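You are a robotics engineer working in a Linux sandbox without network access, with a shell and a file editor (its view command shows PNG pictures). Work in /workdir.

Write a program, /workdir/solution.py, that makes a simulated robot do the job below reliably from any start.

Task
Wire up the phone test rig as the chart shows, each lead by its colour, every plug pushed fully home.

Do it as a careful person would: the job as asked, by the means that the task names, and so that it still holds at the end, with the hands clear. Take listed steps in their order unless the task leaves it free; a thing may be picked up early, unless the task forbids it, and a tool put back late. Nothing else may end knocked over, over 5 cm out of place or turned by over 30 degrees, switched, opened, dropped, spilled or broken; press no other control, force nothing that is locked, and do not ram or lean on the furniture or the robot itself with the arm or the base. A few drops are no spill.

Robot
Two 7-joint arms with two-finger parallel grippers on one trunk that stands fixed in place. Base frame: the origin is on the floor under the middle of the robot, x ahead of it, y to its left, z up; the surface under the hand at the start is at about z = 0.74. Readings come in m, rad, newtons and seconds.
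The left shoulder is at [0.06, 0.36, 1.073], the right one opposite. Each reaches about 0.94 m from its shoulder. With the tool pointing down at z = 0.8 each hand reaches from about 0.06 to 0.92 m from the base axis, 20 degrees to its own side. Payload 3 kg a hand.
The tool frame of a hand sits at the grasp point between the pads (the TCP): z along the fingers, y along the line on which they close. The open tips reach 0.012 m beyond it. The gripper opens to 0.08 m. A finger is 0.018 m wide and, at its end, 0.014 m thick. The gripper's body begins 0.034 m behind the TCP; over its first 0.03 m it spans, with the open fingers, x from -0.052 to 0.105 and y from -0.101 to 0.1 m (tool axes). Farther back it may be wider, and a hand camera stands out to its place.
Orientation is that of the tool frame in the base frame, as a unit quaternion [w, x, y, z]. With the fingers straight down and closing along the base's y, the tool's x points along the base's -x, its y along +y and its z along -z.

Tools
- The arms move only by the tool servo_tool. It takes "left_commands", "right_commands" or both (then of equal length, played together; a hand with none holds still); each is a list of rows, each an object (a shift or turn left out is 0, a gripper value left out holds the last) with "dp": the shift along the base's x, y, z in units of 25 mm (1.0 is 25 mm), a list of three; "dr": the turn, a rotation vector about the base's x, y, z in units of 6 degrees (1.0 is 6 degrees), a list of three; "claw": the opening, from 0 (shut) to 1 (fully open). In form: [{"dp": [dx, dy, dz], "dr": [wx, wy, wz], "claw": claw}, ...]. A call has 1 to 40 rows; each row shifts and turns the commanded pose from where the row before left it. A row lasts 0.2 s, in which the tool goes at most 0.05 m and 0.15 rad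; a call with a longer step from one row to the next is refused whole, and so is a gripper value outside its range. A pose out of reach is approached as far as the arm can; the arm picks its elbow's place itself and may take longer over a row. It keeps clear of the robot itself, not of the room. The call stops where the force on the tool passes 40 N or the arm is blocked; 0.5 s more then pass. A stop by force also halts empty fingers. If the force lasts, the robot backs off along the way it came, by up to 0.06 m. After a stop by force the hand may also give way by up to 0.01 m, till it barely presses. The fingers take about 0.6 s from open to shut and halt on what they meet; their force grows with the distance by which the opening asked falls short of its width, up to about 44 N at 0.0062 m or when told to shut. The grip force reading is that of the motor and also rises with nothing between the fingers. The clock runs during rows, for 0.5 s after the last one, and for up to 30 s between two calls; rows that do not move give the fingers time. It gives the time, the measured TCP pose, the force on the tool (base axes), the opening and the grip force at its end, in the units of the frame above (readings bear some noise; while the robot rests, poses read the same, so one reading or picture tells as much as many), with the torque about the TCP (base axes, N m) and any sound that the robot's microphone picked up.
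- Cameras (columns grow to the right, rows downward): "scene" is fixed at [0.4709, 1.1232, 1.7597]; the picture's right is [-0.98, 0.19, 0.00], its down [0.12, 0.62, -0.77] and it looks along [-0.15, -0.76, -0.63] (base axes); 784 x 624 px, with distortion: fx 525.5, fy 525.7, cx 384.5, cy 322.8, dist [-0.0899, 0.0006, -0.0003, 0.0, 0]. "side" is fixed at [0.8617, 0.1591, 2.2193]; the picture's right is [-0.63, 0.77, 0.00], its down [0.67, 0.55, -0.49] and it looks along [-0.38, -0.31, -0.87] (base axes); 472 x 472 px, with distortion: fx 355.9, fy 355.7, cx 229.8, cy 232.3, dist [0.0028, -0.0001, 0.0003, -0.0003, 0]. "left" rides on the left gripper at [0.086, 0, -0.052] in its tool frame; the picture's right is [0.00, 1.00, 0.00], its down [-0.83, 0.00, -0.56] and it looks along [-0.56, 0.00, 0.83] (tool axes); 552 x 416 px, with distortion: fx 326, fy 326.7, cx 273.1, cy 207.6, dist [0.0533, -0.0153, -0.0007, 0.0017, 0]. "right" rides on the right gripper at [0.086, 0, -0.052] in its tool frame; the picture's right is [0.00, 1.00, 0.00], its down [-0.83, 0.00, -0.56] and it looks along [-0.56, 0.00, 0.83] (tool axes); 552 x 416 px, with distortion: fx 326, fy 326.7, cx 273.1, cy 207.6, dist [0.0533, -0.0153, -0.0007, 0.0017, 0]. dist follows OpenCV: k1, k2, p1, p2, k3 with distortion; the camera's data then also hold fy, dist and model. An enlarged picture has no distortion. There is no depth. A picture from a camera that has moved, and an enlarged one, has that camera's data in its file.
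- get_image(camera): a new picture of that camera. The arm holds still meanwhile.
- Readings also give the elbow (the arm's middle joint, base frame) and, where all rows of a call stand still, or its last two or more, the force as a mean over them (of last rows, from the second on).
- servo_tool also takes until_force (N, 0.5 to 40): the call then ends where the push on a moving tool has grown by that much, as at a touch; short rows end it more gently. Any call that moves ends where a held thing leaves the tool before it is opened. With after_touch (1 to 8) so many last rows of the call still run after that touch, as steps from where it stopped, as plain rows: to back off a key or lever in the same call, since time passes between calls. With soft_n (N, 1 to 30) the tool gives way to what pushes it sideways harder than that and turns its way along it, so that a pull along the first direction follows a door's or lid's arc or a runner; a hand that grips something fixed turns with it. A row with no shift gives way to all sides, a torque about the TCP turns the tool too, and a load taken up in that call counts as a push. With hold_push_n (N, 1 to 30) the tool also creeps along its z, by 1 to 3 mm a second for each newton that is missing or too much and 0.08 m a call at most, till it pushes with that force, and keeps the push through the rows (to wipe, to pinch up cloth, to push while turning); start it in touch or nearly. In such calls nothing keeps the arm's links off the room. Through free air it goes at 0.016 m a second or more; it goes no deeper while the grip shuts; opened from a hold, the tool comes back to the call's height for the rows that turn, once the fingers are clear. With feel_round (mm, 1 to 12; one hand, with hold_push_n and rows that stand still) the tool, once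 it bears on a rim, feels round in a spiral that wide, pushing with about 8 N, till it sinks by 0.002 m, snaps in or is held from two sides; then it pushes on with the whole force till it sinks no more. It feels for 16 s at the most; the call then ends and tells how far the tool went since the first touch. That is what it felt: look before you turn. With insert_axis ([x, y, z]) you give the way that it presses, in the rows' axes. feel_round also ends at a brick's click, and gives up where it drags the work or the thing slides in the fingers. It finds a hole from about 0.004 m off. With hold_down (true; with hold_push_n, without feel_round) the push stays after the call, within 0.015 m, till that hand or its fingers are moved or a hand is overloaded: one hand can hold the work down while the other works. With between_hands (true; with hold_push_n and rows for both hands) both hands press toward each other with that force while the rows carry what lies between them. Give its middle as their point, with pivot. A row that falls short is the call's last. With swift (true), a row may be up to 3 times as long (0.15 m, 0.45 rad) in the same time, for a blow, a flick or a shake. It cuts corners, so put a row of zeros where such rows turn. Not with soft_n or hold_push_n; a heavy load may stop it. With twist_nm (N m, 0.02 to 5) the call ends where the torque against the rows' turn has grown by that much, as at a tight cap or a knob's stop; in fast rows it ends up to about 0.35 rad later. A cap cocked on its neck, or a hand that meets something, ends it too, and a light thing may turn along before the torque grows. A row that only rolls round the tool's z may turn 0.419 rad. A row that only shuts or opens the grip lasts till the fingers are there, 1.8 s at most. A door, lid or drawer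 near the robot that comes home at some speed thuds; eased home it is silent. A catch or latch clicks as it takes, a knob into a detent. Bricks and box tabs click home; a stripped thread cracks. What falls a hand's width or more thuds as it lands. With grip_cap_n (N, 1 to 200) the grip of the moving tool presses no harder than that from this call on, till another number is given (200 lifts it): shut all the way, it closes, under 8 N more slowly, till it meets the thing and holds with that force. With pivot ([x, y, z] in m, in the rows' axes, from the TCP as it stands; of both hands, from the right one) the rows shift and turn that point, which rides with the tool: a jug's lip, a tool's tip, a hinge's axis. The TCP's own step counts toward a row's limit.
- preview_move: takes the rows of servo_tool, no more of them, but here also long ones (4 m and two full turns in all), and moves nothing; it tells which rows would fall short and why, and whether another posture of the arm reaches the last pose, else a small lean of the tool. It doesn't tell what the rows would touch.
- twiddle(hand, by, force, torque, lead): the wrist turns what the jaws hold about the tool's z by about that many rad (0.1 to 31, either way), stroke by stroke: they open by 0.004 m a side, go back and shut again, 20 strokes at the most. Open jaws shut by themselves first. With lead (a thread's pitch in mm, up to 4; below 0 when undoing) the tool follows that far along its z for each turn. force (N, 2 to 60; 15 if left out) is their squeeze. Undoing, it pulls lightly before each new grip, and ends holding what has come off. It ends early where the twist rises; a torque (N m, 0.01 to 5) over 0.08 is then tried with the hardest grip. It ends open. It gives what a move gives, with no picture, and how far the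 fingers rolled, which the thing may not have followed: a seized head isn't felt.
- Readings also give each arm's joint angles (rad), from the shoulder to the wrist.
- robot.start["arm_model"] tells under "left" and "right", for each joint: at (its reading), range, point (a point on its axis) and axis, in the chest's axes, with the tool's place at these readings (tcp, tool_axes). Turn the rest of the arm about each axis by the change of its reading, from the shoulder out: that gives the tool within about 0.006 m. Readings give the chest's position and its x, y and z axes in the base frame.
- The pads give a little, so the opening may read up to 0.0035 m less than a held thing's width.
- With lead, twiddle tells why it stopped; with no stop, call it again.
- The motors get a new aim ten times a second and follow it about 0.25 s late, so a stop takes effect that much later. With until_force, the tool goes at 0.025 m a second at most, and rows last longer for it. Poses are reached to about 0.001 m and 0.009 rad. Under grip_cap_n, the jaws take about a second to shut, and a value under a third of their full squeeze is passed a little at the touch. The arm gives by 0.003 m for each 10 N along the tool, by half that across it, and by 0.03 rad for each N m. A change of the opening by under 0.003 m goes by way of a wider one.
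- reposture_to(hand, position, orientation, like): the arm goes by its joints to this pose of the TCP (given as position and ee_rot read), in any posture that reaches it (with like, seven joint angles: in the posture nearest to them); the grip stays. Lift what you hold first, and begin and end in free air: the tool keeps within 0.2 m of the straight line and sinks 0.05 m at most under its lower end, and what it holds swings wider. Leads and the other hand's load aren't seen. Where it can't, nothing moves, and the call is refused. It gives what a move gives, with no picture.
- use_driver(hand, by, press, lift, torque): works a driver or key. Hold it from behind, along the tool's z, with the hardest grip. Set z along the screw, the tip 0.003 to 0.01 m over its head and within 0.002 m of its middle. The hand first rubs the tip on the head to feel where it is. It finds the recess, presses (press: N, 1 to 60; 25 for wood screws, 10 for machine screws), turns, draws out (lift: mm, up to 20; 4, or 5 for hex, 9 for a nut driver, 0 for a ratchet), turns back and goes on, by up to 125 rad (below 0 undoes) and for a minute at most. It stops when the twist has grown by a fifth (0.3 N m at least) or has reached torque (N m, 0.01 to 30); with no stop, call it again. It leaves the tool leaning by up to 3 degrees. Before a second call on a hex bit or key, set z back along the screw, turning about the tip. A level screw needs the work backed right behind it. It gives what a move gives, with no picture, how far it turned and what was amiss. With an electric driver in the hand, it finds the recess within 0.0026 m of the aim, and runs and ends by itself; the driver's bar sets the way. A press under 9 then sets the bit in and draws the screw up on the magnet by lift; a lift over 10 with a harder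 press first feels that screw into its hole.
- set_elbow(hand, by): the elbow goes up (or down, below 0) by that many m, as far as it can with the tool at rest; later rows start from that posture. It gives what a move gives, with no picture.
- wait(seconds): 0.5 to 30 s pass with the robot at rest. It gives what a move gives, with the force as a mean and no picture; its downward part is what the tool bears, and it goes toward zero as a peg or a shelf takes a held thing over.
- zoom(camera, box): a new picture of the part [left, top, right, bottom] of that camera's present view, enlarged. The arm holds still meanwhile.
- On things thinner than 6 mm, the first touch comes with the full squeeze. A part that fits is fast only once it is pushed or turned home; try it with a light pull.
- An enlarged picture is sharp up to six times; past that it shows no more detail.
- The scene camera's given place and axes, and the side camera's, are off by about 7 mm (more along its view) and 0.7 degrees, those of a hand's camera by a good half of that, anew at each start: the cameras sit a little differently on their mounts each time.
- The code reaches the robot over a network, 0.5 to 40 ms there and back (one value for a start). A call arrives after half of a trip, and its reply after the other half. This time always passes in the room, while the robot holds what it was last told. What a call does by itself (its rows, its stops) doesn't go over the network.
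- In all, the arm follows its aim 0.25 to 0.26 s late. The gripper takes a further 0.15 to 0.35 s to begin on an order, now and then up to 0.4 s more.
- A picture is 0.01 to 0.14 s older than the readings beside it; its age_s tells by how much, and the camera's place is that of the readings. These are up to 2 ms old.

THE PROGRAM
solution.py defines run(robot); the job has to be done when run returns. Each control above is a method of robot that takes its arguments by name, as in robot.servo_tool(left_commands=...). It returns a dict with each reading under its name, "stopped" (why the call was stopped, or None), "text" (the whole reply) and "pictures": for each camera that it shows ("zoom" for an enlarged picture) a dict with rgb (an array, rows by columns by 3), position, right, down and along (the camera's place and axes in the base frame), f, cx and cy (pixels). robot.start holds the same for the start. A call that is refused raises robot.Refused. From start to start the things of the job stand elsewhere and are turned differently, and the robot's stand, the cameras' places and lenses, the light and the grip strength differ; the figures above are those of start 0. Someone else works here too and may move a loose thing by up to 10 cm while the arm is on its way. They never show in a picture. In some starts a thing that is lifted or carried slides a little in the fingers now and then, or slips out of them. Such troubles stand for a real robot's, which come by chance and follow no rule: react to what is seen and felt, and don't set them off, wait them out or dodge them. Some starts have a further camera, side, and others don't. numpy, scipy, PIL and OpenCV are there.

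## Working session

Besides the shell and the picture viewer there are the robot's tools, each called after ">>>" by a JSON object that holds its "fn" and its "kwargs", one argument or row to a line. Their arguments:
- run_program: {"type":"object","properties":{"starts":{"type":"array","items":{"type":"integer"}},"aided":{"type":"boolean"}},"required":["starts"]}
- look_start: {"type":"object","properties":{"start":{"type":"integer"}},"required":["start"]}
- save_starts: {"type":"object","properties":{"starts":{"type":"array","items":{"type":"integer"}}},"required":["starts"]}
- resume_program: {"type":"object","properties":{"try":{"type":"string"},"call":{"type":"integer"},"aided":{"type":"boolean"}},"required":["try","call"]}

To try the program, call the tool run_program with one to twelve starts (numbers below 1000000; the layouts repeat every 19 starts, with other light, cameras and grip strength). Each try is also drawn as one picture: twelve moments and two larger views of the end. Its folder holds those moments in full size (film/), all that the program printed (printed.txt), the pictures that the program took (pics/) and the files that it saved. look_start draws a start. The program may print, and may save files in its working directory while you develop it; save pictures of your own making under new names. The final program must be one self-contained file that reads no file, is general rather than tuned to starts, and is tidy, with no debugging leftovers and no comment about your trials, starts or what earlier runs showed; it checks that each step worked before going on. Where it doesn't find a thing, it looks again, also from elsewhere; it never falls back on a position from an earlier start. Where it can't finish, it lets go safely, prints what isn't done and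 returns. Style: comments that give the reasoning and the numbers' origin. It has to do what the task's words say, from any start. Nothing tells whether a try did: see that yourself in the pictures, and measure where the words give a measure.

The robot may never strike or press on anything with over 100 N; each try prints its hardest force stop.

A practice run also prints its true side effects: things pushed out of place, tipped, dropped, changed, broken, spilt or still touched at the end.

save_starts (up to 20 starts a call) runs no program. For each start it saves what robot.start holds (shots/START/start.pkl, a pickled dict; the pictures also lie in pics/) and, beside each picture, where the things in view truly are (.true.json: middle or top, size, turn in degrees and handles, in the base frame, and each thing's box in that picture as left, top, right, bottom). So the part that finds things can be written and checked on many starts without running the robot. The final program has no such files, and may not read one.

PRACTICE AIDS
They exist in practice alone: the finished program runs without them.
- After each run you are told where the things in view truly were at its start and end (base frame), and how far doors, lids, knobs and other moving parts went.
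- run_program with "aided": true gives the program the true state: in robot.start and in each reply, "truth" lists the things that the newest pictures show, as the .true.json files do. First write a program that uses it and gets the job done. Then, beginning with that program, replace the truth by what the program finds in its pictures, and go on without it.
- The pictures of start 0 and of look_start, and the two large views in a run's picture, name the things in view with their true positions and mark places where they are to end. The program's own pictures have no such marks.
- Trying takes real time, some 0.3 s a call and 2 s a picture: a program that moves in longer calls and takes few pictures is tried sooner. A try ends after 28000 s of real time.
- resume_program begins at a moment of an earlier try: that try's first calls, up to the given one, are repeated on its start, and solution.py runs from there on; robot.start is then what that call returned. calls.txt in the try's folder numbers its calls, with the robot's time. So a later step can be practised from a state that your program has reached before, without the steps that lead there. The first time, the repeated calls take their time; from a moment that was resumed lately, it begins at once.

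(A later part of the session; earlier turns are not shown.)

```bash
cd /workdir; ls; wc -l src/*.py; cat build.py
```

```text
__pycache__
ba0.py
build.py
colstat.py
cov.py
dev.py
exlib.py
hook.pkl
k2.py
k3.py
k4.py
kin.py
lg.py
mont.py
off.py
pics
qs.py
runs
sh.py
shots
sol_015.py
sol_021.py
sol_025.py
sol_028.py
solution.py
solution_012.py
src
src_009
src_010
src_012
src_015
src_021
src_025
src_028
start0
summ.py
t1.py
t10.py
t11.py
t12.py
t13.py
t14.py
t15.py
t16.py
t17.py
t18.py
t19.py
t2.py
t20.py
t21.py
t22.py
t23.py
t24.py
t25.py
t26.py
t27.py
t28.py
t29.py
t3.py
t30.py
t31.py
t32.py
t33.py
t34.py
t35.py
t36.py
t37.py
t38.py
t39.py
t4.py
t40.py
t5.py
t6.py
t7.py
t8.py
t8b.py
t9.py
tile.py
v
x_cal.py
x_collect.py
x_hand.py
x_hook.py
x_lift.py
x_look.py
x_par.py
x_post.py
x_pull.py
x_roll.py
   160 src/a_model.py
   185 src/b_view.py
   219 src/c_arms.py
   346 src/d_find.py
   202 src/e_grip.py
    59 src/f_chart.py
   641 src/g_job.py
  1812 total
import sys,glob
# build.py [final] [extra files...]
args=sys.argv[1:]; final=args[:1]==['final']
if final: args=args[1:]
files=sorted(glob.glob('src/[a-z]_*.py'))+args
text=''
for f in files:
    text+=open(f).read().rstrip('\n')+'\n\n\n'
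text=text.rstrip('\n')+'\n'
if final: text=''.join(l for l in text.splitlines(True) if '#DBG' not in l)
open('solution.py','w').write(text); compile(text,'solution.py','exec'); print(len(text.splitlines()),'lines')
```

```bash
cd /workdir; sed -n 1,420p src/g_job.py
```

```text
# ---------------------------------------------------------------------------------------------
# The job
# ---------------------------------------------------------------------------------------------

LOOK_TILT = np.radians(15)          # the camera then looks almost straight down
FAR_BACK = -0.19                    # plugs behind this line need a view of their own
SHOW_X, SHOW_Z = -0.075, 0.065      # where a held plug is measured: just clear of the plugged leads
TRAVEL_Z = 0.09                     # with the TCP this high the hand passes over every case
ROLL_TILT = 35                      # degrees: the hand's camera is then out of the other hand's swing
SNAG_FORCE = 5      # N: well over a lead's weight and stiffness, half of what it takes to seat a plug
ROUND = 7           # tries at one lead: each is a little bolder, and the last one starts over
PATIENCE = 4 * ROUND - 1


class Job:
    def __init__(self, robot):
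        self.arms = Arms(robot)
        self.hand = None                # the working hand; the other one watches it
        self.wiring = {}                # colour -> its two sockets, from the chart
        self.faulty = []                # sockets whose plugs looked wrong at the last inspection
        self.plugged = {}               # socket name -> colour
        self.sightings = {}             # colour -> y of its loose plugs when last seen
        self.tries = Counter()          # colour -> tries since one of its plugs went in
        self.stuck = set()              # leads to be moved before they are gripped again
        self.maybe_caught = False       # whether a cable may hang on the working hand's fingers
        self.drift = {hand: np.zeros(3) for hand in HANDS}      # sockets as felt, less as seen
        self.dice = np.random.default_rng(0)

    def free_sockets(self, colour):
        return [socket for socket in self.wiring[colour] if socket.name not in self.plugged]

    def used_sockets(self, colour=None):
        return [socket for socket in SOCKETS if socket.name in self.plugged
                and colour in (None, self.plugged[socket.name])]

    # ----- getting about -----

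    def watch_pose(self, y):
        """Where the other hand stands, out of the way, to see a plug held at `y` from the side."""
        side = SIDE[self.hand]
        target = np.array([SHOW_X, side * min(side * y, max(side * socket.place[1] for socket in SOCKETS)), SHOW_Z])
        for effort in np.linspace(0, 1, 11):    # at a long stretch it keeps farther off and leans back
            pose = looking_at(target, 0.31 + 0.1 * effort, side * np.pi / 2, *np.radians([15, 10, -40 * side * effort]))
            if self.arms.span(OTHER[self.hand], pose) < GREATEST_SPAN:
                break
        return pose

    def travel(self, *path, opening=None, **options):
        """Take the working hand along `path`, with the other one keeping its distance."""
        stopped = self.arms.move({self.hand: path, OTHER[self.hand]: [self.watch_pose(pose.p[1]) for pose in path]},
                                 openings=None if opening is None else {self.hand: opening}, **options)
        if stopped:
            self.maybe_caught = True
            raise Trouble(f"a move of the {self.hand} hand ended early: {stopped}")

    def carry(self, *path):
        self.travel(*path, pace=0.02, until_force=SNAG_FORCE)

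    def carry_toward(self, *path):
        """Follow `path` as far as the cables allow."""
        with suppress(Trouble):
            self.carry(*path)

    def feel_to(self, *path, pace=0.005):
        """Move the working hand alone till it meets something. Returns whether it did."""
        return bool(self.arms.move({self.hand: path}, pace, until_force=SNAG_FORCE))

    def at_height(self, z):
        tool = self.arms.pose(self.hand)
        return tool.shifted((z - tool.p[2]) * Z)

    def hand_for(self, y):
        return "left" if y + self.arms.frame.p[1] > 0 else "right"

    def boldness(self, colour):
        rounds, tries = divmod(self.tries[colour] - 1, ROUND)
        return tries + 2 * rounds

    def workspace(self, colour):
        # If nothing else helps, the arm may fold a little more tightly.
        least_span = LEAST_SPAN - 0.005 * self.boldness(colour)
        return Workspace(self.arms, self.hand, obstacles(self.used_sockets()), least_span)

    # ----- looking -----

    def read_wiring(self):
        """Read the chart that stands behind the instruments, from other places if need be."""
        for distance, y in product((0.45, 0.38), (-0.47, -0.32, -0.62, -0.17, -0.77)):
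            self.hand = self.hand_for(y)
            # Aimed low in the picture, the chart is clear of the fingers.
            self.travel(looking_at(np.array([0.25, y, 0.15]), distance, *np.radians([0, 25, -8])))
            self.arms.tag = 'chart'  #DBG
            if wiring := read_chart(self.arms.look(self.hand)):
                return wiring
            log('NOTE chart unread')  #DBG
        raise Trouble("the chart could not be read")

    def overview_pose(self, y, far_back=False):
        x, tilt = (-0.10, 0) if far_back else (-0.05, LOOK_TILT)
        return camera_at(np.array([x, y, 0.26]), camera_ahead(0, tilt))

    def wide_map(self, hand):
        self.arms.tag, self.arms.next_tag = getattr(self.arms, 'next_tag', 'over'), 'over'  #DBG
        view = self.arms.look(hand)
        return BenchMap(view, self.arms.pose(hand), self.arms.width(hand), (-0.15, view.pose.p[1]), 0.22, 0.001)

    def overview(self, y, near, far_back=False):
        """A map of the bench round `y`, by the hand that can work between there and `near`."""
        y = np.clip(y, -0.9, 0.03)
        self.hand = self.hand_for((2 * y + near) / 3)
        self.travel(self.overview_pose(y, far_back), opening=FULL_OPENING)
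        self.arms.mind_elbows()
        return self.wide_map(self.hand)

    def close_map(self, place, reach=0.065, level=PLUG_LEVEL):
        """A map from straight above, so that raised cables show where they really are."""
        foot = np.array([min(place[0], -0.028), place[1], level])
        for lean in np.radians(range(0, 30, 4)):        # close to the robot it has to lean away
            pose = Pose(foot, turned(lean * Y)) @ camera_at(0.165 * Z, camera_ahead(0, LOOK_TILT))
            if self.arms.span(self.hand, pose) > LEAST_SPAN + 0.015:
                break
        self.travel(pose, opening=FULL_OPENING)
        self.arms.mind_elbows()
        self.arms.tag = 'close %.4f %.4f %.4f %.4f' % (*place, reach, level)  #DBG
        view = self.arms.look(self.hand, [*place, level], 1.4)
        return BenchMap(view, self.arms.pose(self.hand), self.arms.width(self.hand), place, reach, 0.0005, level)

    def course_of(self, colour, bench, cable):
        """A traced cable in space. Two more views, at right angles, show its height however it runs."""
        maps = []
        for side in (0.09, -0.09):
            self.travel(camera_at(np.array([0.03, bench.eye[1] + side, 0.26]), camera_ahead(0, 0)))
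            self.arms.next_tag = 'stereo'  #DBG
            maps.append(self.wide_map(self.hand))
        return bench.course(colour, cable, maps)

    def as_seen(self, socket, bench):
        """Where a seated plug shows on a map of the bench."""
        return Plug(bench.apparent(socket.place - BODY_LENGTH / 2 * X), 0, socket.kind, 1)

    def loose_plugs(self, bench, colour):
        free = self.free_sockets(colour)
        # Any seated plug casts a shadow that may pass for black.
        seated = [self.as_seen(socket, bench) for socket in self.used_sockets(None if colour == "black" else colour)]
        return [plug for plug in bench.plugs(colour, sorted({socket.kind for socket in free}))
                if plug.place[0] < -0.005 and not any(overlap(plug, other) for other in seated)][:len(free)]

    def survey(self):
        """Note where each lead lies. Returns them in the order in which they bury each other least."""
        maps = []
        for stops in ((-0.02, -0.5), (-0.26, -0.74)):
            self.arms.move({hand: [self.overview_pose(y)] for hand, y in zip(HANDS, stops)})
            maps += [self.wide_map(hand) for hand in HANDS]
        harm = Counter()        # (a, b) -> harm of doing a before b
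        for colour in self.wiring:
            bench, plugs = max(((bench, self.loose_plugs(bench, colour)) for bench in maps),
                               key=lambda found: sum(plug.score for plug in found[1]))
            if plugs:
                self.sightings[colour] = plugs[0].place[1]
                harm.update({(colour, other): 1.5 for other in bench.lying_on(colour, plugs)})
                harm.update({(other, colour): sum(covers(hanging_loop(sockets), plug) for plug in plugs)
                             for other, sockets in self.wiring.items()})
        order, waiting = [], list(self.wiring)
        while waiting:
            order.append(min(waiting, key=lambda a: sum(1.5 * harm[a, b] - harm[b, a] for b in waiting if b != a)))
            waiting.remove(order[-1])
        log('SURVEY', {c: round(float(y), 3) for c, y in self.sightings.items()}, order, 'harm', round(sum(harm[a, b] for i, a in enumerate(order) for b in order[i + 1:]), 1), 'was', round(sum(harm[a, b] for i, a in enumerate(list(self.wiring)) for b in list(self.wiring)[i + 1:]), 1))  #DBG
        return order

    def find(self, colour):
        """A map centred on this lead, and its loose plugs; none if they are hidden."""
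        home = np.mean([socket.place[1] for socket in self.free_sockets(colour)])
        start = self.sightings.get(colour, home)
        # A plugged lead cannot be far, but a loose one may be anywhere.
        shifts = (0, 0.2, -0.2) if self.used_sockets(colour) else (0, 0.2, -0.2, 0.4, -0.4, 0.6, -0.6)
        seen = []
        for y, far_back in product([start + shift for shift in shifts if -1.0 < start + shift < 0.15], (False, True)):
            bench = self.overview(y, home, far_back)
            plugs = self.loose_plugs(bench, colour)
            seen += plugs
            # A poor match is taken at first; if that leads nowhere, a better one is looked for.
            if plugs and plugs[0].score > (0.3 if self.tries[colour] < 3 else 0.5):
                break
        if seen:
            x, y = max(seen, key=lambda plug: plug.score).place
            self.sightings[colour] = y
            if not plugs or abs(y - bench.eye[1]) > 0.08 or far_back != (x < FAR_BACK):
                bench = self.overview(y, home, x < FAR_BACK)
                plugs = self.loose_plugs(bench, colour)
        return bench, plugs

    def clutter(self, colour, bench, plug, cable):
        # From a socket the cable hangs for about 13 cm before it lies on the bench.
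        hanging = [bench.cable(colour, self.as_seen(socket, bench), 0.13) for socket in self.used_sockets(colour)]
        return bench.clutter(colour, plug, cable, hanging, set(self.plugged.values()))

    # ----- gripping and letting go -----

    def grip_at(self, tool, opening, shut=0.0, pace=0.005):
        """Come straight down to `tool` and shut the fingers, unless they land high on something."""
        arms, hover = self.arms, tool.shifted(0.04 * Z)
        self.travel(tool.shifted(max(0.045, TRAVEL_Z - tool.p[2]) * Z), opening=opening)
        arms.move({self.hand: [hover]}, 0.02)
        arms.settle(self.hand, hover)
        self.maybe_caught = True
        if self.feel_to(tool.shifted(0.006 * Z)) or self.feel_to(tool, pace=pace) or arms.force(self.hand)[2] > 2:
            short = arms.pose(self.hand).p[2] - tool.p[2]
            if short > 0.006:       # more than a cable's thickness
                raise Trouble(f"the fingers landed on something {short:.3f} m too high")
            arms.move({self.hand: [arms.pose(self.hand).shifted(0.0005 * Z)]})
        arms.set_fingers(self.hand, shut)

    def fingers_bare(self):
        self.arms.set_fingers(self.hand, 0)
        self.arms.tag = 'fingers'  #DBG
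        caught = cable_on_fingers(self.arms.look(self.hand), self.arms.pose(self.hand))
        log('FINGERS', round(float(cable_on_fingers.values), 2), self.arms.width(self.hand))  #DBG
        return not caught and self.arms.width(self.hand) < 0.0015

    def shake_off(self, first_side):
        """Slide a cable off the ledge behind a pad: slacken it, then sweep the open hand both ways."""
        log('NOTE shake off')  #DBG
        spot = self.at_height(min(self.arms.pose(self.hand).p[2], 0.07))
        spot.p[0] = np.clip(spot.p[0], -0.12, SHOW_X)
        self.carry_toward(spot)
        self.arms.set_fingers(self.hand, 0.05)
        for side in (first_side, -first_side, 0):
            end = spot.shifted(0.09 * side * spot.r[:, 1])
            self.carry_toward(end.shifted(min(0, SHOW_X - end.p[0]) * X))

    def let_go(self):
        """Open the fingers a little and rise to travel height, with no cable caught on them."""
        if self.maybe_caught:
            if self.arms.width(self.hand) < 0.02:
                self.arms.set_fingers(self.hand, self.arms.width(self.hand) + 0.008)
            for side in (1, -1, 1, -1):
                if not self.feel_to(self.at_height(TRAVEL_Z)) and self.fingers_bare():
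                    break
                self.shake_off(side)
            else:
                self.feel_to(self.at_height(TRAVEL_Z))
        self.maybe_caught = False

    def lay_down(self, tool):
        """Lay what is held down at this tool pose, or as near to it as its cable allows."""
        here = self.arms.pose(self.hand)
        if here.p[0] > SHOW_X and here.p[2] > 0.025:
            self.feel_to(here.shifted((SHOW_X - here.p[0]) * X))
        height = max(self.arms.pose(self.hand).p[2], 0.06 * (np.linalg.norm((here.p - tool.p)[:2]) > 0.04))
        self.carry_toward(self.at_height(height), tool.shifted((height - tool.p[2]) * Z))
        self.feel_to(self.at_height(tool.p[2] + 0.003))

    # ----- pulling a plug into the clear -----

    def pull_clear(self, colour, bench, plug, cable):
        """Draw a plug out from under other leads, or away from the cases, by its cable."""
        used, boldness = self.used_sockets(colour), self.boldness(colour)
        pull = plan_pull(self.course_of(colour, bench, cable), bench, self.clutter(colour, bench, plug, cable),
                         self.workspace(colour), used[0].place if used else None,
                         lambda n: boldness * self.dice.random(n))
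        if pull: log('PULL', colour, pull.cost, pull.start.p, np.degrees(wrap(pull.start.heading)), pull.end.p, np.degrees(wrap(pull.end.heading)), 'spot', *pull.spot)  #DBG
        if pull is None or pull.cost > 13 + 4 * boldness and self.tries[colour] % ROUND:
            raise Blocked(f"the {colour} cable cannot be reached")
        # Shut to half the cable's thickness the fingers hold it well and do not wedge on it.
        self.grip_at(pull.start, PINCH_OPENING, shut=0.0012, pace=0.001)
        log('PINCH', self.arms.width(self.hand), self.arms.pose(self.hand).p[2] - pull.start.p[2])  #DBG
        if self.arms.width(self.hand) < 0.002:
            raise Trouble(f"the fingers missed the {colour} cable")
        self.stuck.discard(colour)
        self.sightings[colour] = pull.spot[1]
        self.carry(pull.start.shifted(0.012 * Z), pull.end.shifted(0.01 * Z))
        self.feel_to(self.at_height(pull.end.p[2] + 0.003))
        self.let_go()

    def dig_out(self, colour):
        """Follow a lead from its plugged end to where it disappears, and pull on that end."""
        if not self.used_sockets(colour):
            raise Trouble(f"no {colour} plug was seen")
        socket = self.used_sockets(colour)[0]
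        y = socket.place[1]
        for _ in range(2):      # the second look is from between the two ends
            bench = self.overview(y, socket.place[1])
            cable = bench.cable(colour, self.as_seen(socket, bench), CABLE_LENGTH + 0.05)[::-1] + (0, 0, np.pi)
            y = (socket.place[1] + cable[0, 1]) / 2
        self.pull_clear(colour, bench, Plug(cable[0, :2], cable[0, 2] + np.pi, socket.kind, 0), cable)

    # ----- plugging in -----

    def misfit(self, kind):
        # The pads give, so the opening reads about 0.7 mm less than the plug's width.
        return abs(self.arms.width(self.hand) + 0.0007 - KINDS[kind].width)

    def holds(self, kind):
        return self.misfit(kind) < 0.0017

    def identify(self, colour, socket):
        """The socket for the held plug, `socket` if it fits, and the plug's kind as it lies in the fingers.

        Its width there tells the two ends of a USB lead apart better than a picture does.
        """
        options = [(free, kind) for free in [socket] + self.free_sockets(colour)
                   for kind in (free.kind, ON_EDGE.get(free.kind)) if kind and self.holds(kind)]
        if not options:
            raise Trouble(f"the fingers closed to {self.arms.width(self.hand):.4f} m on the {colour} plug")
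        return min(options, key=lambda option: self.misfit(option[1]))

    def insertion_pose(self, socket, held):
        """The tool with its plug home, or None; if the hand needs the room, the plug may slope a little."""
        home = Pose(socket.place + self.drift[self.hand] * (0, 1, 1))
        boxes = obstacles([other for other in self.used_sockets() if other is not socket])
        for slope in np.radians([0, -3, 3, -6, 6]):
            tool = home @ Pose(r=turned(slope * Y)) @ Pose(-BODY_LENGTH / 2 * X) @ held.inverse()
            if tool.r[0, 2] < np.sin(np.radians(42)) and clearance(tool, KINDS[socket.kind].width, boxes) > 0.0005:
                return tool
        return None

    def push_home(self, socket, held, force, feel):
        """Push till the plug sinks no more. Returns whether it snapped in, and how far it is off."""
        arms = self.arms
        heard = len(arms.sounds)
        arms.servo({self.hand: [{}] * 3}, hold_push_n=force, feel_round=feel, insert_axis=list(arms.frame.r[:, 0]))
        off = (arms.pose(self.hand) @ held).apply(BODY_LENGTH / 2 * X) - socket.place
        log('INSERT', socket.name, self.hand, force, 'off', (off * 1e3).round(1), 'drift', (self.drift[self.hand] * 1e3).round(1), arms.sounds[heard:], arms.reading['time'])  #DBG
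        return "snap" in arms.sounds[heard:], off

    def measure(self, colour, socket, expected):
        """Show the held plug to the other hand. Returns how it sits in the fingers."""
        arms, scorers = self.arms, []
        for z in (SHOW_Z, SHOW_Z + 0.035):
            self.carry(Pose([SHOW_X, socket.place[1], z]) @ expected.inverse())
            arms.tag = 'side %s %s %s' % (colour, socket.kind, ' '.join('%.5f' % v for v in np.r_[expected.p, Rotation.from_matrix(expected.r).as_rotvec()]))  #DBG
            view = arms.look(OTHER[self.hand], (arms.pose(self.hand) @ expected).p, 3)
            scorers.append(side_scorer(view, arms.pose(self.hand), expected, socket.kind, colour))
            held, quality = measure_hold(scorers, expected)
            log('HOLD', quality, ((expected.inverse() @ held).p * 1e3).round(1), np.degrees(expected.turn_to(held)[1]), arms.width(self.hand))  #DBG
            # A surprising result may come from the cables behind it, so then that background is changed.
            shift, turn = np.linalg.norm([held.p - expected.p, held.turn_to(expected)], axis=1)
            if quality > 0.25 and shift < 0.004 and turn < 0.08:
                break
        if quality < 0.1:
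            raise Trouble(f"the {colour} plug could not be made out in the fingers")
        return held

    def seat(self, colour, socket, held):
        """Feel the held plug into its socket and push it home."""
        arms, hand = self.arms, self.hand
        for _ in range(3):
            held = self.measure(colour, socket, held)
            home = self.insertion_pose(socket, held)
            if not self.holds(socket.kind) or home is None:
                raise Trouble(f"the {colour} plug sits badly in the fingers")
            before = home.shifted(-(KINDS[socket.kind].tip + 0.003) * X)
            if self.feel_to(before.shifted(-0.008 * X), before):
                raise Trouble(f"the {colour} plug caught before {socket.name}")
            arms.settle(hand, before)
            # The catch takes about 10 N; a plug that went in a little askew needs more.
            snapped, off = self.push_home(socket, held, 18, 4)
            if not snapped and off[0] > 0.002 - KINDS[socket.kind].tip:
                snapped, off = self.push_home(socket, held, 28, 1)
            if snapped:
                self.drift[hand] += 0.4 * np.clip(off - self.drift[hand], -0.002, 0.002)
                self.plugged[socket.name] = colour
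                return
            arms.move({hand: [arms.pose(hand).shifted(-0.025 * X)]}, 0.005)
        raise Trouble(f"the {colour} plug did not snap into {socket.name}")

    def meeting_place(self, colour, held):
        """A pose for the held plug, pointing at the other hand, that both hands and its cable can reach."""
        side, options = SIDE[self.hand], []
        anchor = (self.used_sockets(colour) or self.wiring[colour])[0].place
        # Turned by 65 degrees and raised by 10, it leaves both wrists well within their ranges.
        rotation = turned(-side * np.radians(65) * Z) @ turned(-np.radians(10) * Y)
        for x, shift in product((-0.16, -0.19, -0.22), np.arange(-0.08, 0.25, 0.04)):
            # There the other hand rolls clear of the cases and 5 cm above the bench.
            plug = Pose([x, anchor[1] - side * shift, 0.15], rotation)
            spans = (self.arms.span(self.hand, plug @ held.inverse()),
                     self.arms.span(OTHER[self.hand], plug @ TIP_GRIP))
            if LEAST_SPAN + 0.02 < min(spans) and max(spans) < GREATEST_SPAN - 0.03:
                options.append(plug)
        if not options:
            raise Trouble(f"the hands cannot meet at the {colour} plug")
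        return min(options, key=lambda plug: np.linalg.norm(plug.p - anchor))

    def roll_over(self, colour, socket, held):
        """Let the other hand roll a plug held on edge by a quarter turn, if it has room. Returns the hold."""
        arms, helper = self.arms, OTHER[self.hand]
        held = self.measure(colour, socket._replace(kind=ON_EDGE[socket.kind]), held)
        log('ROOM', tip_is_free(held))  #DBG
        if not tip_is_free(held):
            return held
        after = plain_hold(socket.kind, ROLL_TILT)
        self.carry(self.meeting_place(colour, after) @ held.inverse())
        plug = arms.pose(self.hand) @ held
        clear, ready, grip = (plug @ TIP_GRIP.shifted(distance * X) for distance in (0.08, 0.02, 0))
        try:
            arms.move({helper: [clear, ready]}, 0.02, {helper: 0.02})
            arms.settle(helper, ready)
            arms.move({helper: [grip]}, 0.005, until_force=SNAG_FORCE)
            arms.set_fingers(helper, 0)
            log('TIP', arms.width(helper))  #DBG
            if arms.width(helper) < 0.0008:     # the thinnest tip reads 1.3 mm
                raise Trouble(f"the {helper} hand missed the tip of the {colour} plug")
            arms.set_fingers(self.hand, 0.04)
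            # Its camera swings from below to the robot's side. The width afterward tells whether it worked.
            if not self.feel_to(plug @ after.inverse()):
                rolls = [grip @ Pose(r=turned(SIDE[self.hand] * angle * Z)) for angle in np.linspace(0, np.pi / 2, 7)]
                arms.move({helper: rolls[1:]}, until_force=SNAG_FORCE)
            arms.set_fingers(self.hand, 0)
            log('ROLLED', arms.width(self.hand))  #DBG
        finally:
            arms.set_fingers(helper, 0.02)
            arms.move({helper: [Pose(clear.p, arms.pose(helper).r), self.watch_pose(plug.p[1])]})
        return after

    def before_socket(self, socket, held):
        """The tool pose that lays the held plug on the bench, facing its socket."""
        return lying(Plug((-0.12, socket.place[1]), 0, socket.kind, 1)) @ held.inverse()

    def plug_in(self, colour, plug, socket, grip, covered):
        """Take `plug` to `socket`; `covered` says that a cable lies over its front."""
```

```bash
cd /workdir; sed -n 420,641p src/g_job.py
```

```text
        """Take `plug` to `socket`; `covered` says that a cable lies over its front."""
        arms = self.arms
        self.stuck.add(colour)
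        self.grip_at(grip.tool, grip.opening)
        tool, (socket, kind) = arms.pose(self.hand), self.identify(colour, socket)
        held = tool.inverse() @ lying(plug._replace(heading=grip.facing, kind=kind))
        held.p[1] = 0
        rest = tool.shifted([*(-(0.032 if covered else 0.008) * toward(plug.heading)), 0])
        # On a long way the lead is lifted higher, so that it does not sweep the others along.
        way = abs(socket.place[1] - plug.place[1]) + 0.05 * abs(wrap(grip.facing))
        height = np.interp(way, (0.05, 0.15), (0.07, 0.10))
        try:
            self.carry(rest.shifted(0.006 * Z), rest.shifted(height * Z),
                       Pose([SHOW_X, socket.place[1], height]) @ held.inverse())
            rest = self.before_socket(socket, held)
            if kind != socket.kind:
                held = self.roll_over(colour, socket, held)
                rest, (socket, kind) = self.before_socket(socket, held), self.identify(colour, socket)
            if kind == socket.kind and self.insertion_pose(socket, held):
                self.seat(colour, socket, held)
                self.tries[colour] = 0
            else:       # this grip is no good, but now the plug lies straight and can be taken afresh
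                self.lay_down(rest)
                self.sightings[colour] = socket.place[1]
            self.stuck.discard(colour)
        except Trouble:
            if arms.width(self.hand) > 0.0015:
                self.lay_down(rest)
            else:
                self.stuck.discard(colour)
            self.sightings[colour] = arms.pose(self.hand).p[1]
            raise
        self.let_go()

    # ----- choosing what to do -----

    def grip_for(self, colour, bench, plug):
        clutter = self.clutter(colour, bench, plug, bench.cable(colour, plug, 0.05))
        grip = plan_grip(plug, bench, clutter, self.workspace(colour))
        front = placed([*plug.place, plug.heading], patch((0.008, 0.032), (0, 0.003)))
        return grip, bench.at(clutter, front)[..., 0].mean() > 0.06

    def choose(self, colour, bench, plugs):
        """The plug to take next and its socket."""
        options = []
        for plug in plugs:
            grip, _ = self.grip_for(colour, bench, plug)
            for socket in (socket for socket in self.free_sockets(colour) if socket.kind == plug.kind):
                # A short way leaves the second plug where it is, unless the cable then hangs over it.
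                cable = np.linspace((-0.05, socket.place[1]), plug.place - 0.15 * toward(plug.heading), 30)
                options.append((min(grip.cost if grip else 15, 15) + 30 * abs(plug.place[1] - socket.place[1])
                                + sum(4 * covers(cable, other) for other in plugs if other is not plug)
                                - 8 * plug.score + self.boldness(colour) * self.dice.random(), plug, socket))
        return min(options, key=lambda option: option[0])[1:]

    def advance(self, colour):
        """Take one step with this lead: plug one end in, or else move it to where it can be gripped."""
        bench, plugs = self.find(colour)
        log('FOUND', colour, [(round(p.score, 2), p.place.round(3).tolist(), round(np.degrees(p.heading)), p.kind) for p in plugs])  #DBG
        if not plugs:
            return self.dig_out(colour)
        plug, socket = self.choose(colour, bench, plugs)
        if others := [other.place[1] for other in plugs if other is not plug]:
            self.sightings[colour] = others[0]
        close = self.close_map(plug.place)
        same = [other for other in close.plugs(colour, [plug.kind]) if np.linalg.norm(other.place - plug.place) < 0.02]
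        if same:
            plug = same[0]
            grip, covered = self.grip_for(colour, close, plug)
            log('CLOSE', colour, plug.score, plug.place, np.degrees(plug.heading), socket.name, 'grip', grip and (round(float(grip.cost), 1), round(float(grip.opening), 4), round(np.degrees(grip.tool.heading)), round(np.degrees(np.arccos(min(1, -grip.tool.r[2, 2]))))), covered, 'HIGH' if grip and plan_grip.gap > LOW_GAP else '')  #DBG
            # Now and then a stuck plug is simply gripped again, in case its cable is no help.
            free = colour not in self.stuck or self.tries[colour] % 4 == 3
            if free and grip and grip.cost < 5 + 2 * self.boldness(colour):
                return self.plug_in(colour, plug, socket, grip, covered)
        elif self.tries[colour] % 2:
            raise Trouble(f"the {colour} plug was not there on a closer look")
        cable = bench.cable(colour, plug, 0.31)
        middle = (cable[:, 1].min() + cable[:, 1].max()) / 2
        if abs(middle - bench.eye[1]) > 0.06:       # the cable runs off toward the picture's side
            bench = self.overview(middle, middle)
            cable = bench.cable(colour, plug, 0.31)
        return self.pull_clear(colour, bench, plug, cable)

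    def still_to_try(self, colours):
        return [colour for colour in colours if self.free_sockets(colour) and self.tries[colour] < PATIENCE]

    def wire(self, order):
        """Plug the leads in, in this order as far as they allow it."""
        while waiting := self.still_to_try(order):
            if self.arms.reading['time'] > 3300: break  #DBG
            colour, blocked = waiting[0], False
            self.tries[colour] += 1
            self.arms.sounds.clear()
            log('=====', colour, self.tries[colour], self.arms.reading['time'])  #DBG
            try:
                if self.tries[colour] % ROUND == 0 and self.used_sockets(colour):
                    self.press(self.used_sockets(colour)[0], afresh=True, untangle=True)
                else:
                    self.advance(colour)
            except Trouble as trouble:
                log('TROUBLE', trouble)  #DBG
                blocked = isinstance(trouble, Blocked)
                self.let_go()
            if "pop" in self.arms.sounds:       # a plug came out
                for socket in self.inspect():
                    self.press(socket, afresh=True)
            if blocked or self.tries[colour] % 4 == 0 and self.tries[colour]:
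                order.append(order.pop(order.index(colour)))        # the others may make way for it

    # ----- plugs that are in -----

    def untangle(self, colour, socket, held):
        """Lift a lead by the held plug till it hangs free and untwists; lay it back on top of the others."""
        start = Pose([SHOW_X, socket.place[1], 0.1]) @ held.inverse()
        y = np.mean([end.place[1] for end in self.wiring[colour]]) + self.dice.uniform(-0.04, 0.04)
        self.sightings[colour] = y
        self.stuck.discard(colour)
        self.carry_toward(start, Pose([-0.1, y, CABLE_LENGTH + 0.08], start.r))
        # Drawn backward as it lands, the loose plug comes to face the sockets.
        self.carry_toward(Pose([-0.15, y, min(self.arms.pose(self.hand).p[2], 0.25)], start.r))
        self.carry(start)

    def press(self, socket, afresh, untangle=False):
        """Grip a seated plug and push it home once more; if `afresh`, draw it out and seat it anew."""
        arms, colour = self.arms, self.plugged[socket.name]
        log('=====', 'lift' if untangle else 'redo' if afresh else 'press', socket.name.replace(' ', '_'), arms.reading['time'])  #DBG
        self.hand = self.hand_for(socket.place[1])
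        held = plain_hold(socket.kind, 20)
        try:
            self.grip_at(self.insertion_pose(socket, held).shifted(-0.002 * X), KINDS[socket.kind].width + 0.011)
            if not self.holds(socket.kind):
                if arms.width(self.hand) < 0.006:
                    del self.plugged[socket.name]
                raise Trouble(f"the fingers closed to {arms.width(self.hand):.4f} m at {socket.name}")
            if afresh:
                del self.plugged[socket.name]
                arms.move({self.hand: [arms.pose(self.hand).shifted(-0.025 * X)]}, 0.005)
                if untangle:
                    self.untangle(colour, socket, held)
                self.seat(colour, socket, held)
            else:
                self.push_home(socket, held, 18, 1)
        except Trouble as trouble:
            log('TROUBLE', trouble)  #DBG
            if socket.name not in self.plugged:
                self.sightings[colour] = socket.place[1]
                if self.holds(socket.kind):
                    self.lay_down(self.before_socket(socket, held))
        self.let_go()

    def inspect(self):
        """Look at the plugs from above, three sockets at a time. Returns those that are not home."""
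        faulty = []
        for first in range(0, len(SOCKETS), 3):
            if not (sockets := [socket for socket in SOCKETS[first:first + 3] if socket.name in self.plugged]):
                continue
            middle = np.mean([SOCKETS[first + i].place[1] for i in (0, 2)])
            self.hand = self.hand_for(middle)
            panel = self.close_map((-0.028, middle), 0.075, SOCKET_Z)
            panel.seen &= panel.points[..., 0] < -0.003     # the glossy fronts mirror the plugs
            for socket in sockets:
                home = np.array([self.drift[self.hand][0] - BODY_LENGTH / 2, socket.place[1], 0])
                guesses = guesses_round(home - 0.009 * X, (0.010, 0.003, 0.18), (21, 7, 7))
                fit, quality = search(panel.outline_scorer(socket.kind, self.plugged[socket.name]),
                                      guesses, (0.001, 0.001, 0.03))
                log('CHECK', socket.name, self.plugged[socket.name], round(quality, 2), ((fit - home) * (1e3, 1e3, 57.3)).round(1))  #DBG
                # The camera places a seated plug to about 1 mm and 2 degrees; a loose one sags and skews.
                if quality < 0.08 or (np.abs(fit - home) > (0.003, 0.0038, 0.08)).any():
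                    faulty.append(socket)
        return faulty

    # ----- the whole -----

    def work(self):
        self.arms.find_rig()
        self.wiring = self.read_wiring()
        order = self.survey()
        self.wire(order)
        self.faulty = self.inspect()
        for _ in range(3):
            if self.arms.reading['time'] > 3300: break  #DBG
            for socket in self.faulty:
                self.press(socket, afresh=True)
            self.wire(order)
            # A tug on its cable can draw a plug out by less than a picture shows for certain.
            for socket in self.used_sockets():
                self.press(socket, afresh=False)
            self.faulty = self.inspect()
            if not self.faulty and not self.still_to_try(self.wiring):
                break
        for y in (-0.7, -0.4, -0.1):  #DBG
            self.overview(y, y)  #DBG

    def stand_clear(self):
        """Put down anything still held, then raise both hands well above the bench."""
        arms = self.arms
        if self.hand:
            if 0.002 < arms.width(self.hand) < 0.017 and arms.pose(self.hand).p[0] < -0.03:
                self.lay_down(self.at_height(FINGER_REACH))
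            self.let_go()
            arms.move({hand: [Pose([-0.12, arms.pose(hand).p[1], 0.3], arms.pose(hand).r)] for hand in HANDS})

    def report(self):
        undone = [f"the {colour} lead is not plugged into {socket.name}"
                  for colour in self.wiring for socket in self.free_sockets(colour)]
        undone += [f"the plug in {socket.name} may not be fully home" for socket in self.faulty]
        if not self.wiring:
            undone = ["no lead is plugged in"]
        if undone:
            print("Not done: " + "; ".join(undone))
        else:
            print(f"All {len(self.plugged)} plugs are home as the chart shows.")


def run(robot):
    job = Job(robot)
    for stage in (job.work, job.stand_clear):
        try:
            stage()
        except (Trouble, robot.Refused) as trouble:
            print("Stopped:", trouble)
    job.report()
```

```bash
cd /workdir; cat src/e_grip.py; cat src/f_chart.py
```

```text
# ---------------------------------------------------------------------------------------------
# Where the hand fits
# ---------------------------------------------------------------------------------------------

def prism(outline, half_width):
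    """Points, 6 mm apart, on a part with this outline in the tool's x-z plane."""
    sides = [np.linspace(a, b, int(np.hypot(*np.subtract(a, b)) / 0.006) + 2)
             for a, b in zip(outline, outline[1:])]
    across = np.linspace(-half_width, half_width, int(half_width / 0.003) + 2)
    return np.array([(x, y, z) for x, z in np.vstack(sides) for y in across])


HAND_SHAPE = np.vstack([
    prism([(-0.021, -0.1), (-0.021, -0.034), (0.021, -0.034), (0.021, -0.1)], 0.103),   # body
    prism([(-0.052, -0.081), (-0.052, -0.043), (-0.029, -0.043)], 0.016),               # box on its back
    prism([(0.021, -0.082), (0.072, -0.063), (0.095, -0.048), (0.108, -0.069)], 0.016)])  # camera


def hand_shape(opening):
    """Points on the hand in its own frame; the fingers thicken to 27 mm toward the body."""
    finger = np.array([(x, opening / 2 + share * np.interp(-z, (0.01, 0.03), (FINGER_THICKNESS, 0.027)), z)
                       for x in (-FINGER_HALF_WIDTH, 0, FINGER_HALF_WIDTH) for share in (0, 0.5, 1)
                       for z in np.linspace(-0.034, FINGER_REACH, 9)])
    return np.vstack([HAND_SHAPE, finger, finger * (1, -1, 1)])


def obstacles(plugged):
    """Boxes round all that is rigid: the cases, the fixture's clamp and the plugs in sockets."""
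    low, high = CASES["FIXTURE"]
    boxes = [*CASES.values(), (low + (0.04, 0.03, 0), high + (0, -0.03, 0.013))]
    for socket in plugged:
        half = np.array([0, KINDS[socket.kind].width, KINDS[socket.kind].height]) / 2
        boxes.append((socket.place - half - (BODY_LENGTH + BOOT_LENGTH) * X, socket.place + half))
    return np.array(boxes)


def clearance(tool, opening, boxes):
    points = tool.apply(hand_shape(opening))[:, None]
    return np.maximum(boxes[:, 0] - points, points - boxes[:, 1]).max(-1).min()


LOW_GAP, HIGH_GAP = 0.001, 0.0042       # under the fingertips; a cable is 3.5 mm thick


def grip_pose(place, heading, tilt, gap=LOW_GAP):
    """The tool with its fingertips centred on `place` and their lowest edge `gap` over the bench."""
    rotation = camera_ahead(heading, tilt)
    tips = np.array([*place, gap + FINGER_HALF_WIDTH * abs(np.sin(tilt))])
    return Pose(tips - FINGER_REACH * rotation[:, 2], rotation)


def lying(plug):
    """The pose of a plug that lies flat: x along it toward the tip, z up."""
    return Pose([*plug.place, KINDS[plug.kind].height / 2], turned(plug.heading * Z))


def plain_hold(kind, tilt):
    """The pose of a plug in the tool frame when it is gripped 2 mm behind its middle at this tilt."""
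    return grip_pose((-0.002, 0), 0, np.radians(tilt)).inverse() @ lying(Plug((0, 0), 0, kind, 1))


# The other hand, in a plug's frame, holding it end-on by its metal tip, 1 mm short of the body.
TIP_GRIP = Pose((BODY_LENGTH / 2 + 0.001 + FINGER_REACH) * X, camera_behind(np.pi, np.pi / 2))


def tip_is_free(held):
    """Whether the hand holds a plug like this with its camera ahead and room for the `TIP_GRIP`."""
    one, other = held.inverse().apply(hand_shape(0.01)), TIP_GRIP.apply(hand_shape(0.02))
    return held.r[0, 0] > 0 and np.linalg.norm(one[:, None] - other, axis=-1).min() > 0.005


class Workspace:
    """The poses that one hand can take over the bench, clear of the `boxes`."""

    def __init__(self, arms, hand, boxes, least_span):
        self.arms, self.hand, self.boxes, self.least_span = arms, hand, boxes, least_span

    def turns_to(self, place, heading):
        # From the arm's joint ranges, with the elbow out: the farther inward it reaches, the more.
        inward_turn = min(np.radians(58) + 1.2 * self.arms.inward(self.hand, [*place, 0]), 1.7)
        return -inward_turn <= SIDE[self.hand] * wrist_turn(self.hand, heading) <= np.pi

    def grip_pose(self, place, heading, opening, tilts, gap=LOW_GAP):
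        """The grip pose at the first of these tilts (degrees) with room to come down to it, or None."""
        for tilt in np.radians(tilts):
            tool = grip_pose(place, heading, tilt, gap)
            if self.arms.span(self.hand, tool) > self.least_span and all(
                    clearance(tool.shifted(rise * Z), opening, self.boxes) > 0.0025 for rise in (0, 0.015, 0.03)):
                return tool
        return None


def crowding(bench, clutter, spots, opening, margin=0.0, at_edge=0.05, lying=1.0):
    """How much is in the way of the fingers at these (x, y, heading) spots.

    A lying cable that comes between the fingers is caught there and counts about 10 times
    `lying`; under a finger's outer edge it counts `at_edge` times that. A finger cannot get
    past what stands higher.
    """
    reach = opening / 2 + FINGER_THICKNESS + 0.001
    points = patch((-0.011 - margin, 0.011 + margin), (0, reach + margin), 0.001 + margin / 10)
    weights = lying * np.interp(np.abs(points[:, 1]), (opening / 2 + margin, reach + margin), (1, at_edge))
    things, high, _ = np.moveaxis(bench.at(clutter, placed(spots, points)), -1, 0)
    return (things * weights + high).mean(1) * 130


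# Grips and pulls are ranked by a cost on the scale of `crowding`: 1 is a blemish, 10 a likely failure.
Grip = namedtuple("Grip", "cost tool opening facing")       # facing: the plug's heading once gripped


def plan_grip(plug, bench, clutter, space):
    """The best way to take a plug by its body, or None."""
    options, width = [], KINDS[plug.kind].width
    for skew, back, room, turn in product(np.radians([0, 10, -10, 20, -20, 32, -32]),
                                          (0.002, -0.002, 0.006, 0.010), (0.0045, 0.0025), (0, np.pi)):
        facing, place = plug.heading + skew, plug.place - back * toward(plug.heading)
        # The hand is turned round only where the wrist cannot follow the plug.
        if space.turns_to(place, facing + turn) and not (turn and space.turns_to(place, facing)):
            # The closing pads turn a skewed plug straight, if they have room for its corners.
            opening = width + 2 * room + 0.02 * abs(np.sin(skew))
            cost = 4 * abs(skew) + 150 * abs(back - 0.002) + 250 * (0.0045 - room) + 0.5 * turn
            # Held a little higher, the fingers close over a cable alongside, but not over one across.
            across = bench.at(clutter, placed([*place, plug.heading], patch((-0.016, 0.016), (0, width / 2 - 0.001))))
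            for gap, lying, extra in ((LOW_GAP, 1, 0), (HIGH_GAP, 0.15, 2 + 100 * across[..., 0].mean())):
                options.append((cost + extra + crowding(bench, clutter, [*place, facing], opening, lying=lying)[0],
                                place, facing, opening, turn, gap))
    for cost, place, facing, opening, turn, gap in sorted(options, key=lambda option: option[0]):
        # A tilt of 20 degrees carries the camera over the tallest case with some to spare.
        if tool := space.grip_pose(place, facing + turn, opening, (0,) if turn else (20, 28, 35, 10, 0, -10, -20), gap):
            plan_grip.gap = gap  #DBG
            return Grip(cost, tool, opening, facing)
    return None


PINCH_OPENING = 0.013
PULLS = np.array(list(product(np.radians(np.arange(-100, 101, 20)), np.arange(0.03, 0.15, 0.012))))
Pull = namedtuple("Pull", "cost start end spot")


def plan_pull(course, bench, clutter, space, anchor, dice):
    """Where to pinch a cable, and where to draw it to, so that its plug trails into the clear.

    `anchor` is where the lead's other end is plugged in, if it is. `dice(n)` gives random costs.
    """
    def pinch_pose(place, heading, gap):
        return space.grip_pose(place, heading, PINCH_OPENING, (0, 15, 25, 35, -10, -20), gap)

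    covered, _, moored = bench.at(clutter, bench.apparent(course[None, :, :3]))[0].T
    # A loose lead that lies across this one is dragged along, and the two tangle.
    dragged = np.maximum.accumulate(ramp(covered - moored, 0.4, 0.8))
    options, (bends, lengths), plug = [], PULLS.T, course[0, :2]
    for i in range(6, min(len(course) - 2, 50)):    # from just behind the boot to 30 cm from the plug
        if covered[i - 1:i + 2].mean() > 0.5:
            continue
        place, (height, sure), run = course[i, :2], course[i, 2:], course[i + 2, :3] - course[i - 2, :3]
        away = np.arctan2(run[1], run[0])
        # A raised cable is taken 8 mm up the pads, clear of those that lie. The middle of a lying
        # one is only 2 mm up, so for it the fingers go down till they touch the bench.
        gap, lying = (max(height - 0.008, HIGH_GAP), 0.15) if height > 0.009 else (-0.001, 1)
        own = np.delete(course, np.s_[i - 4:i + 5], 0)
        under_fingers = (np.abs(offsets_from(Plug(place, away, None, 0), own[:, :2])) < (0.012, 0.024)).all(1)
        fouled = (under_fingers & (own[:, 2] > gap)).any()      # by another bight of the same cable
        ends = place + lengths[:, None] * toward(away + bends)
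        # The cable first runs half straight; then the plug trails after the hand.
        trail = (i * TRACE_STEP + np.linalg.norm(place - plug)) / 2
        distances, facings = np.hypot(*(plug - ends).T), np.arctan2(*(plug - ends).T[::-1])
        spots = ends + np.minimum(distances, trail)[:, None] * toward(facings)
        room = -spots[:, 0] - 0.07 - 0.05 * np.abs(np.sin(facings))        # for the hand before the cases
        # On their way the fingers would hook any plugged lead that they cross.
        hooked = bench.at(clutter, np.linspace(place, ends, 15))[..., 2].max(0)
        # Once let go the cable springs and swings the plug aside, so the spot gets a wide margin.
        costs = (1.5 * crowding(bench, clutter, [*place, away], PINCH_OPENING, 0.0015, 1, lying)[0]
                 + 10 * fouled + 7 * hooked + 8 * dragged[i] + 5 * (1 - sure) + 5 * unit(run)[2] ** 2
                 + crowding(bench, clutter, np.column_stack([spots, facings]), 0.02, 0.01)
                 + 0.1 * i + np.abs(bends) + 12 * lengths + facings ** 2 + dice(1) + dice(len(PULLS))
                 + 300 * np.maximum(0, [-room, -0.2 - spots[:, 0]]).sum(0) + 6 * ramp(trail - distances, -0.025, 0))
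        possible = (BENCH_EDGE[0] + 0.04 < ends[:, 0]) & (ends[:, 0] < -0.07) & (ends[:, 1] < BENCH_EDGE[1] - 0.04)
        if anchor is not None:
            possible &= np.linalg.norm(ends - anchor[:2], axis=1) < CABLE_LENGTH + 0.045 - i * TRACE_STEP
        best = [k for k in np.argsort(costs) if possible[k]][:5]
        options += [(costs[k], place, away, gap, ends[k], bends[k], spots[k]) for k in best]
    for cost, place, away, gap, end, bend, spot in sorted(options, key=lambda option: option[0]):
        # The hand may face either way along the cable, and turns with it as far as it can.
        for heading in sorted(wrap(away + np.array([0, np.pi])), key=abs):
            lasts = [last for last in heading + bend * np.linspace(1, -1, 11) if space.turns_to(end, last)]
            if (lasts and space.turns_to(place, heading) and (start := pinch_pose(place, heading, gap))
                    and (finish := pinch_pose(end, lasts[0], LOW_GAP))):
                return Pull(cost, start, finish, spot)
    return None


def hanging_loop(sockets):
    """Where a lead comes to lie with both its plugs in: about a parabola out from their boots."""
    left, right = (socket.place[1] for socket in sockets)
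    depth = np.sqrt(max((0.45 * CABLE_LENGTH) ** 2 - (left - right) ** 2 / 4, 0))
    return np.column_stack([-BODY_LENGTH - BOOT_LENGTH - depth * (1 - np.linspace(-1, 1, 80) ** 2),
                            np.linspace(left, right, 80)])


def covers(line, plug):
    """0..1: how surely a cable that is to lie along `line` will be in the way of gripping `plug`."""
    return ramp(-np.linalg.norm(line - plug.place, axis=1).min(), -0.03, -0.012)
# ---------------------------------------------------------------------------------------------
# Reading the chart
# ---------------------------------------------------------------------------------------------

# The chart draws the instruments as a row of boxes. From a dot for each socket, a wire in the
# lead's colour runs down. Its proportions are in units of the dots' pitch, from the first dot.
CHART_DOTS = {socket.name: i + 0.71 * list(CASES).index(socket.name.split()[0]) for i, socket in enumerate(SOCKETS)}
CHART_BOX = (0.48, -2.95, 0.5)      # how far a box reaches beyond its dots, its top and its bottom
CHART_STUBS = 0.85                  # here the wires have left the boxes and not yet turned aside


def coloured_boxes(rgb, colour):
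    """The corners of the three largest patches of a colour, clockwise from the top left."""
    mask = (hue_match(rgb, colour) > 0.5).astype(np.uint8)
    # At 1 mm a pixel, these sizes fill in the dots and the lettering, and cut off the wires.
    for step, size in ((cv2.MORPH_CLOSE, (1, 17)), (cv2.MORPH_CLOSE, (15, 1)), (cv2.MORPH_OPEN, (15, 15))):
        mask = cv2.morphologyEx(mask, step, np.ones(size))
    outlines, _ = cv2.findContours(mask, cv2.RETR_EXTERNAL, cv2.CHAIN_APPROX_NONE)
    return [outline[(outline[:, 0] @ [[-1, 1, 1, -1], [-1, -1, 1, 1]]).argmax(0), 0]
            for outline in sorted(outlines, key=cv2.contourArea)[-3:]]


def wire_colour(rgb):
    """The colour of a drawn wire, from a patch that it half fills, relative to bare paper."""
    if np.ptp(rgb) < 0.065:     # green, the dullest colour, reaches about twice that
        return "black" if rgb.mean() < 0.77 else "white"
    hue = cv2.cvtColor(np.float32([[rgb]]), cv2.COLOR_RGB2HSV)[0, 0, 0]
    return min(HUES, key=lambda colour: abs((hue - HUES[colour][0] + 180) % 360 - 180))


def read_chart(view):
    """The two sockets of each lead, by colour; None unless the view shows the chart clearly."""
    # It leans back behind the cases; squaring that plane up leaves the real cases out of the picture.
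    plane = grid([0.33, view.pose.p[1] + 0.45, 0.35], -0.001 * turned(np.radians(15) * Y) @ Z, -0.001 * Y, 280, 900)
    rgb = view.sample(view.rgb, plane, cv2.BORDER_CONSTANT)
    read_chart.rgb = rgb  #DBG
    (margin, top, bottom), drawn = CHART_BOX, []
    for box in CASE_COLOURS:
        dots = [u for name, u in CHART_DOTS.items() if name.startswith(box)]
        left, right = dots[0] - margin, dots[-1] + margin
        drawn += [(left, top), (right, top), (right, bottom), (left, bottom)]
    row = np.float32([(u + across, CHART_STUBS) for u in CHART_DOTS.values() for across in np.linspace(-0.5, 0.5, 21)])
    for *boxes, slack in product(*(coloured_boxes(rgb, colour) for colour in CASE_COLOURS.values()), (2, 4, 8)):
        # In a soft picture the lettering eats into a box, so corners may be left out of the fit.
        mapping, _ = cv2.findHomography(np.float32(drawn), np.vstack(boxes).astype(np.float32), cv2.RANSAC, slack)
        if mapping is None:
            continue
        stubs = cv2.remap(blurred(rgb, 1), cv2.perspectiveTransform(row[None], mapping), None, cv2.INTER_LINEAR)
        stubs = stubs.reshape(len(SOCKETS), -1, 3) + 1
        paper = np.median(stubs[:, [0, -1]], (0, 1))
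        wiring = {}
        for socket, stub in zip(SOCKETS, stubs):
            # The light falls off along the sheet, so the paper beside each wire sets its level.
            wiring.setdefault(wire_colour(stub[5:16].mean(0) / paper / (stub / paper).mean(1).max()), []).append(socket)
        read_chart.pixels = lambda p: cv2.perspectiveTransform(np.float32([p]), mapping); read_chart.miss = np.abs(read_chart.pixels(drawn) - np.vstack(boxes)).mean(); read_chart.dots = np.array([stub[5:16].mean(0) / paper / (stub / paper).mean(1).max() for stub in stubs])  #DBG
        # A misplaced or misread row would not give every lead exactly two ends.
        if all(len(sockets) == 2 for sockets in wiring.values()):
            return wiring
    return None
```

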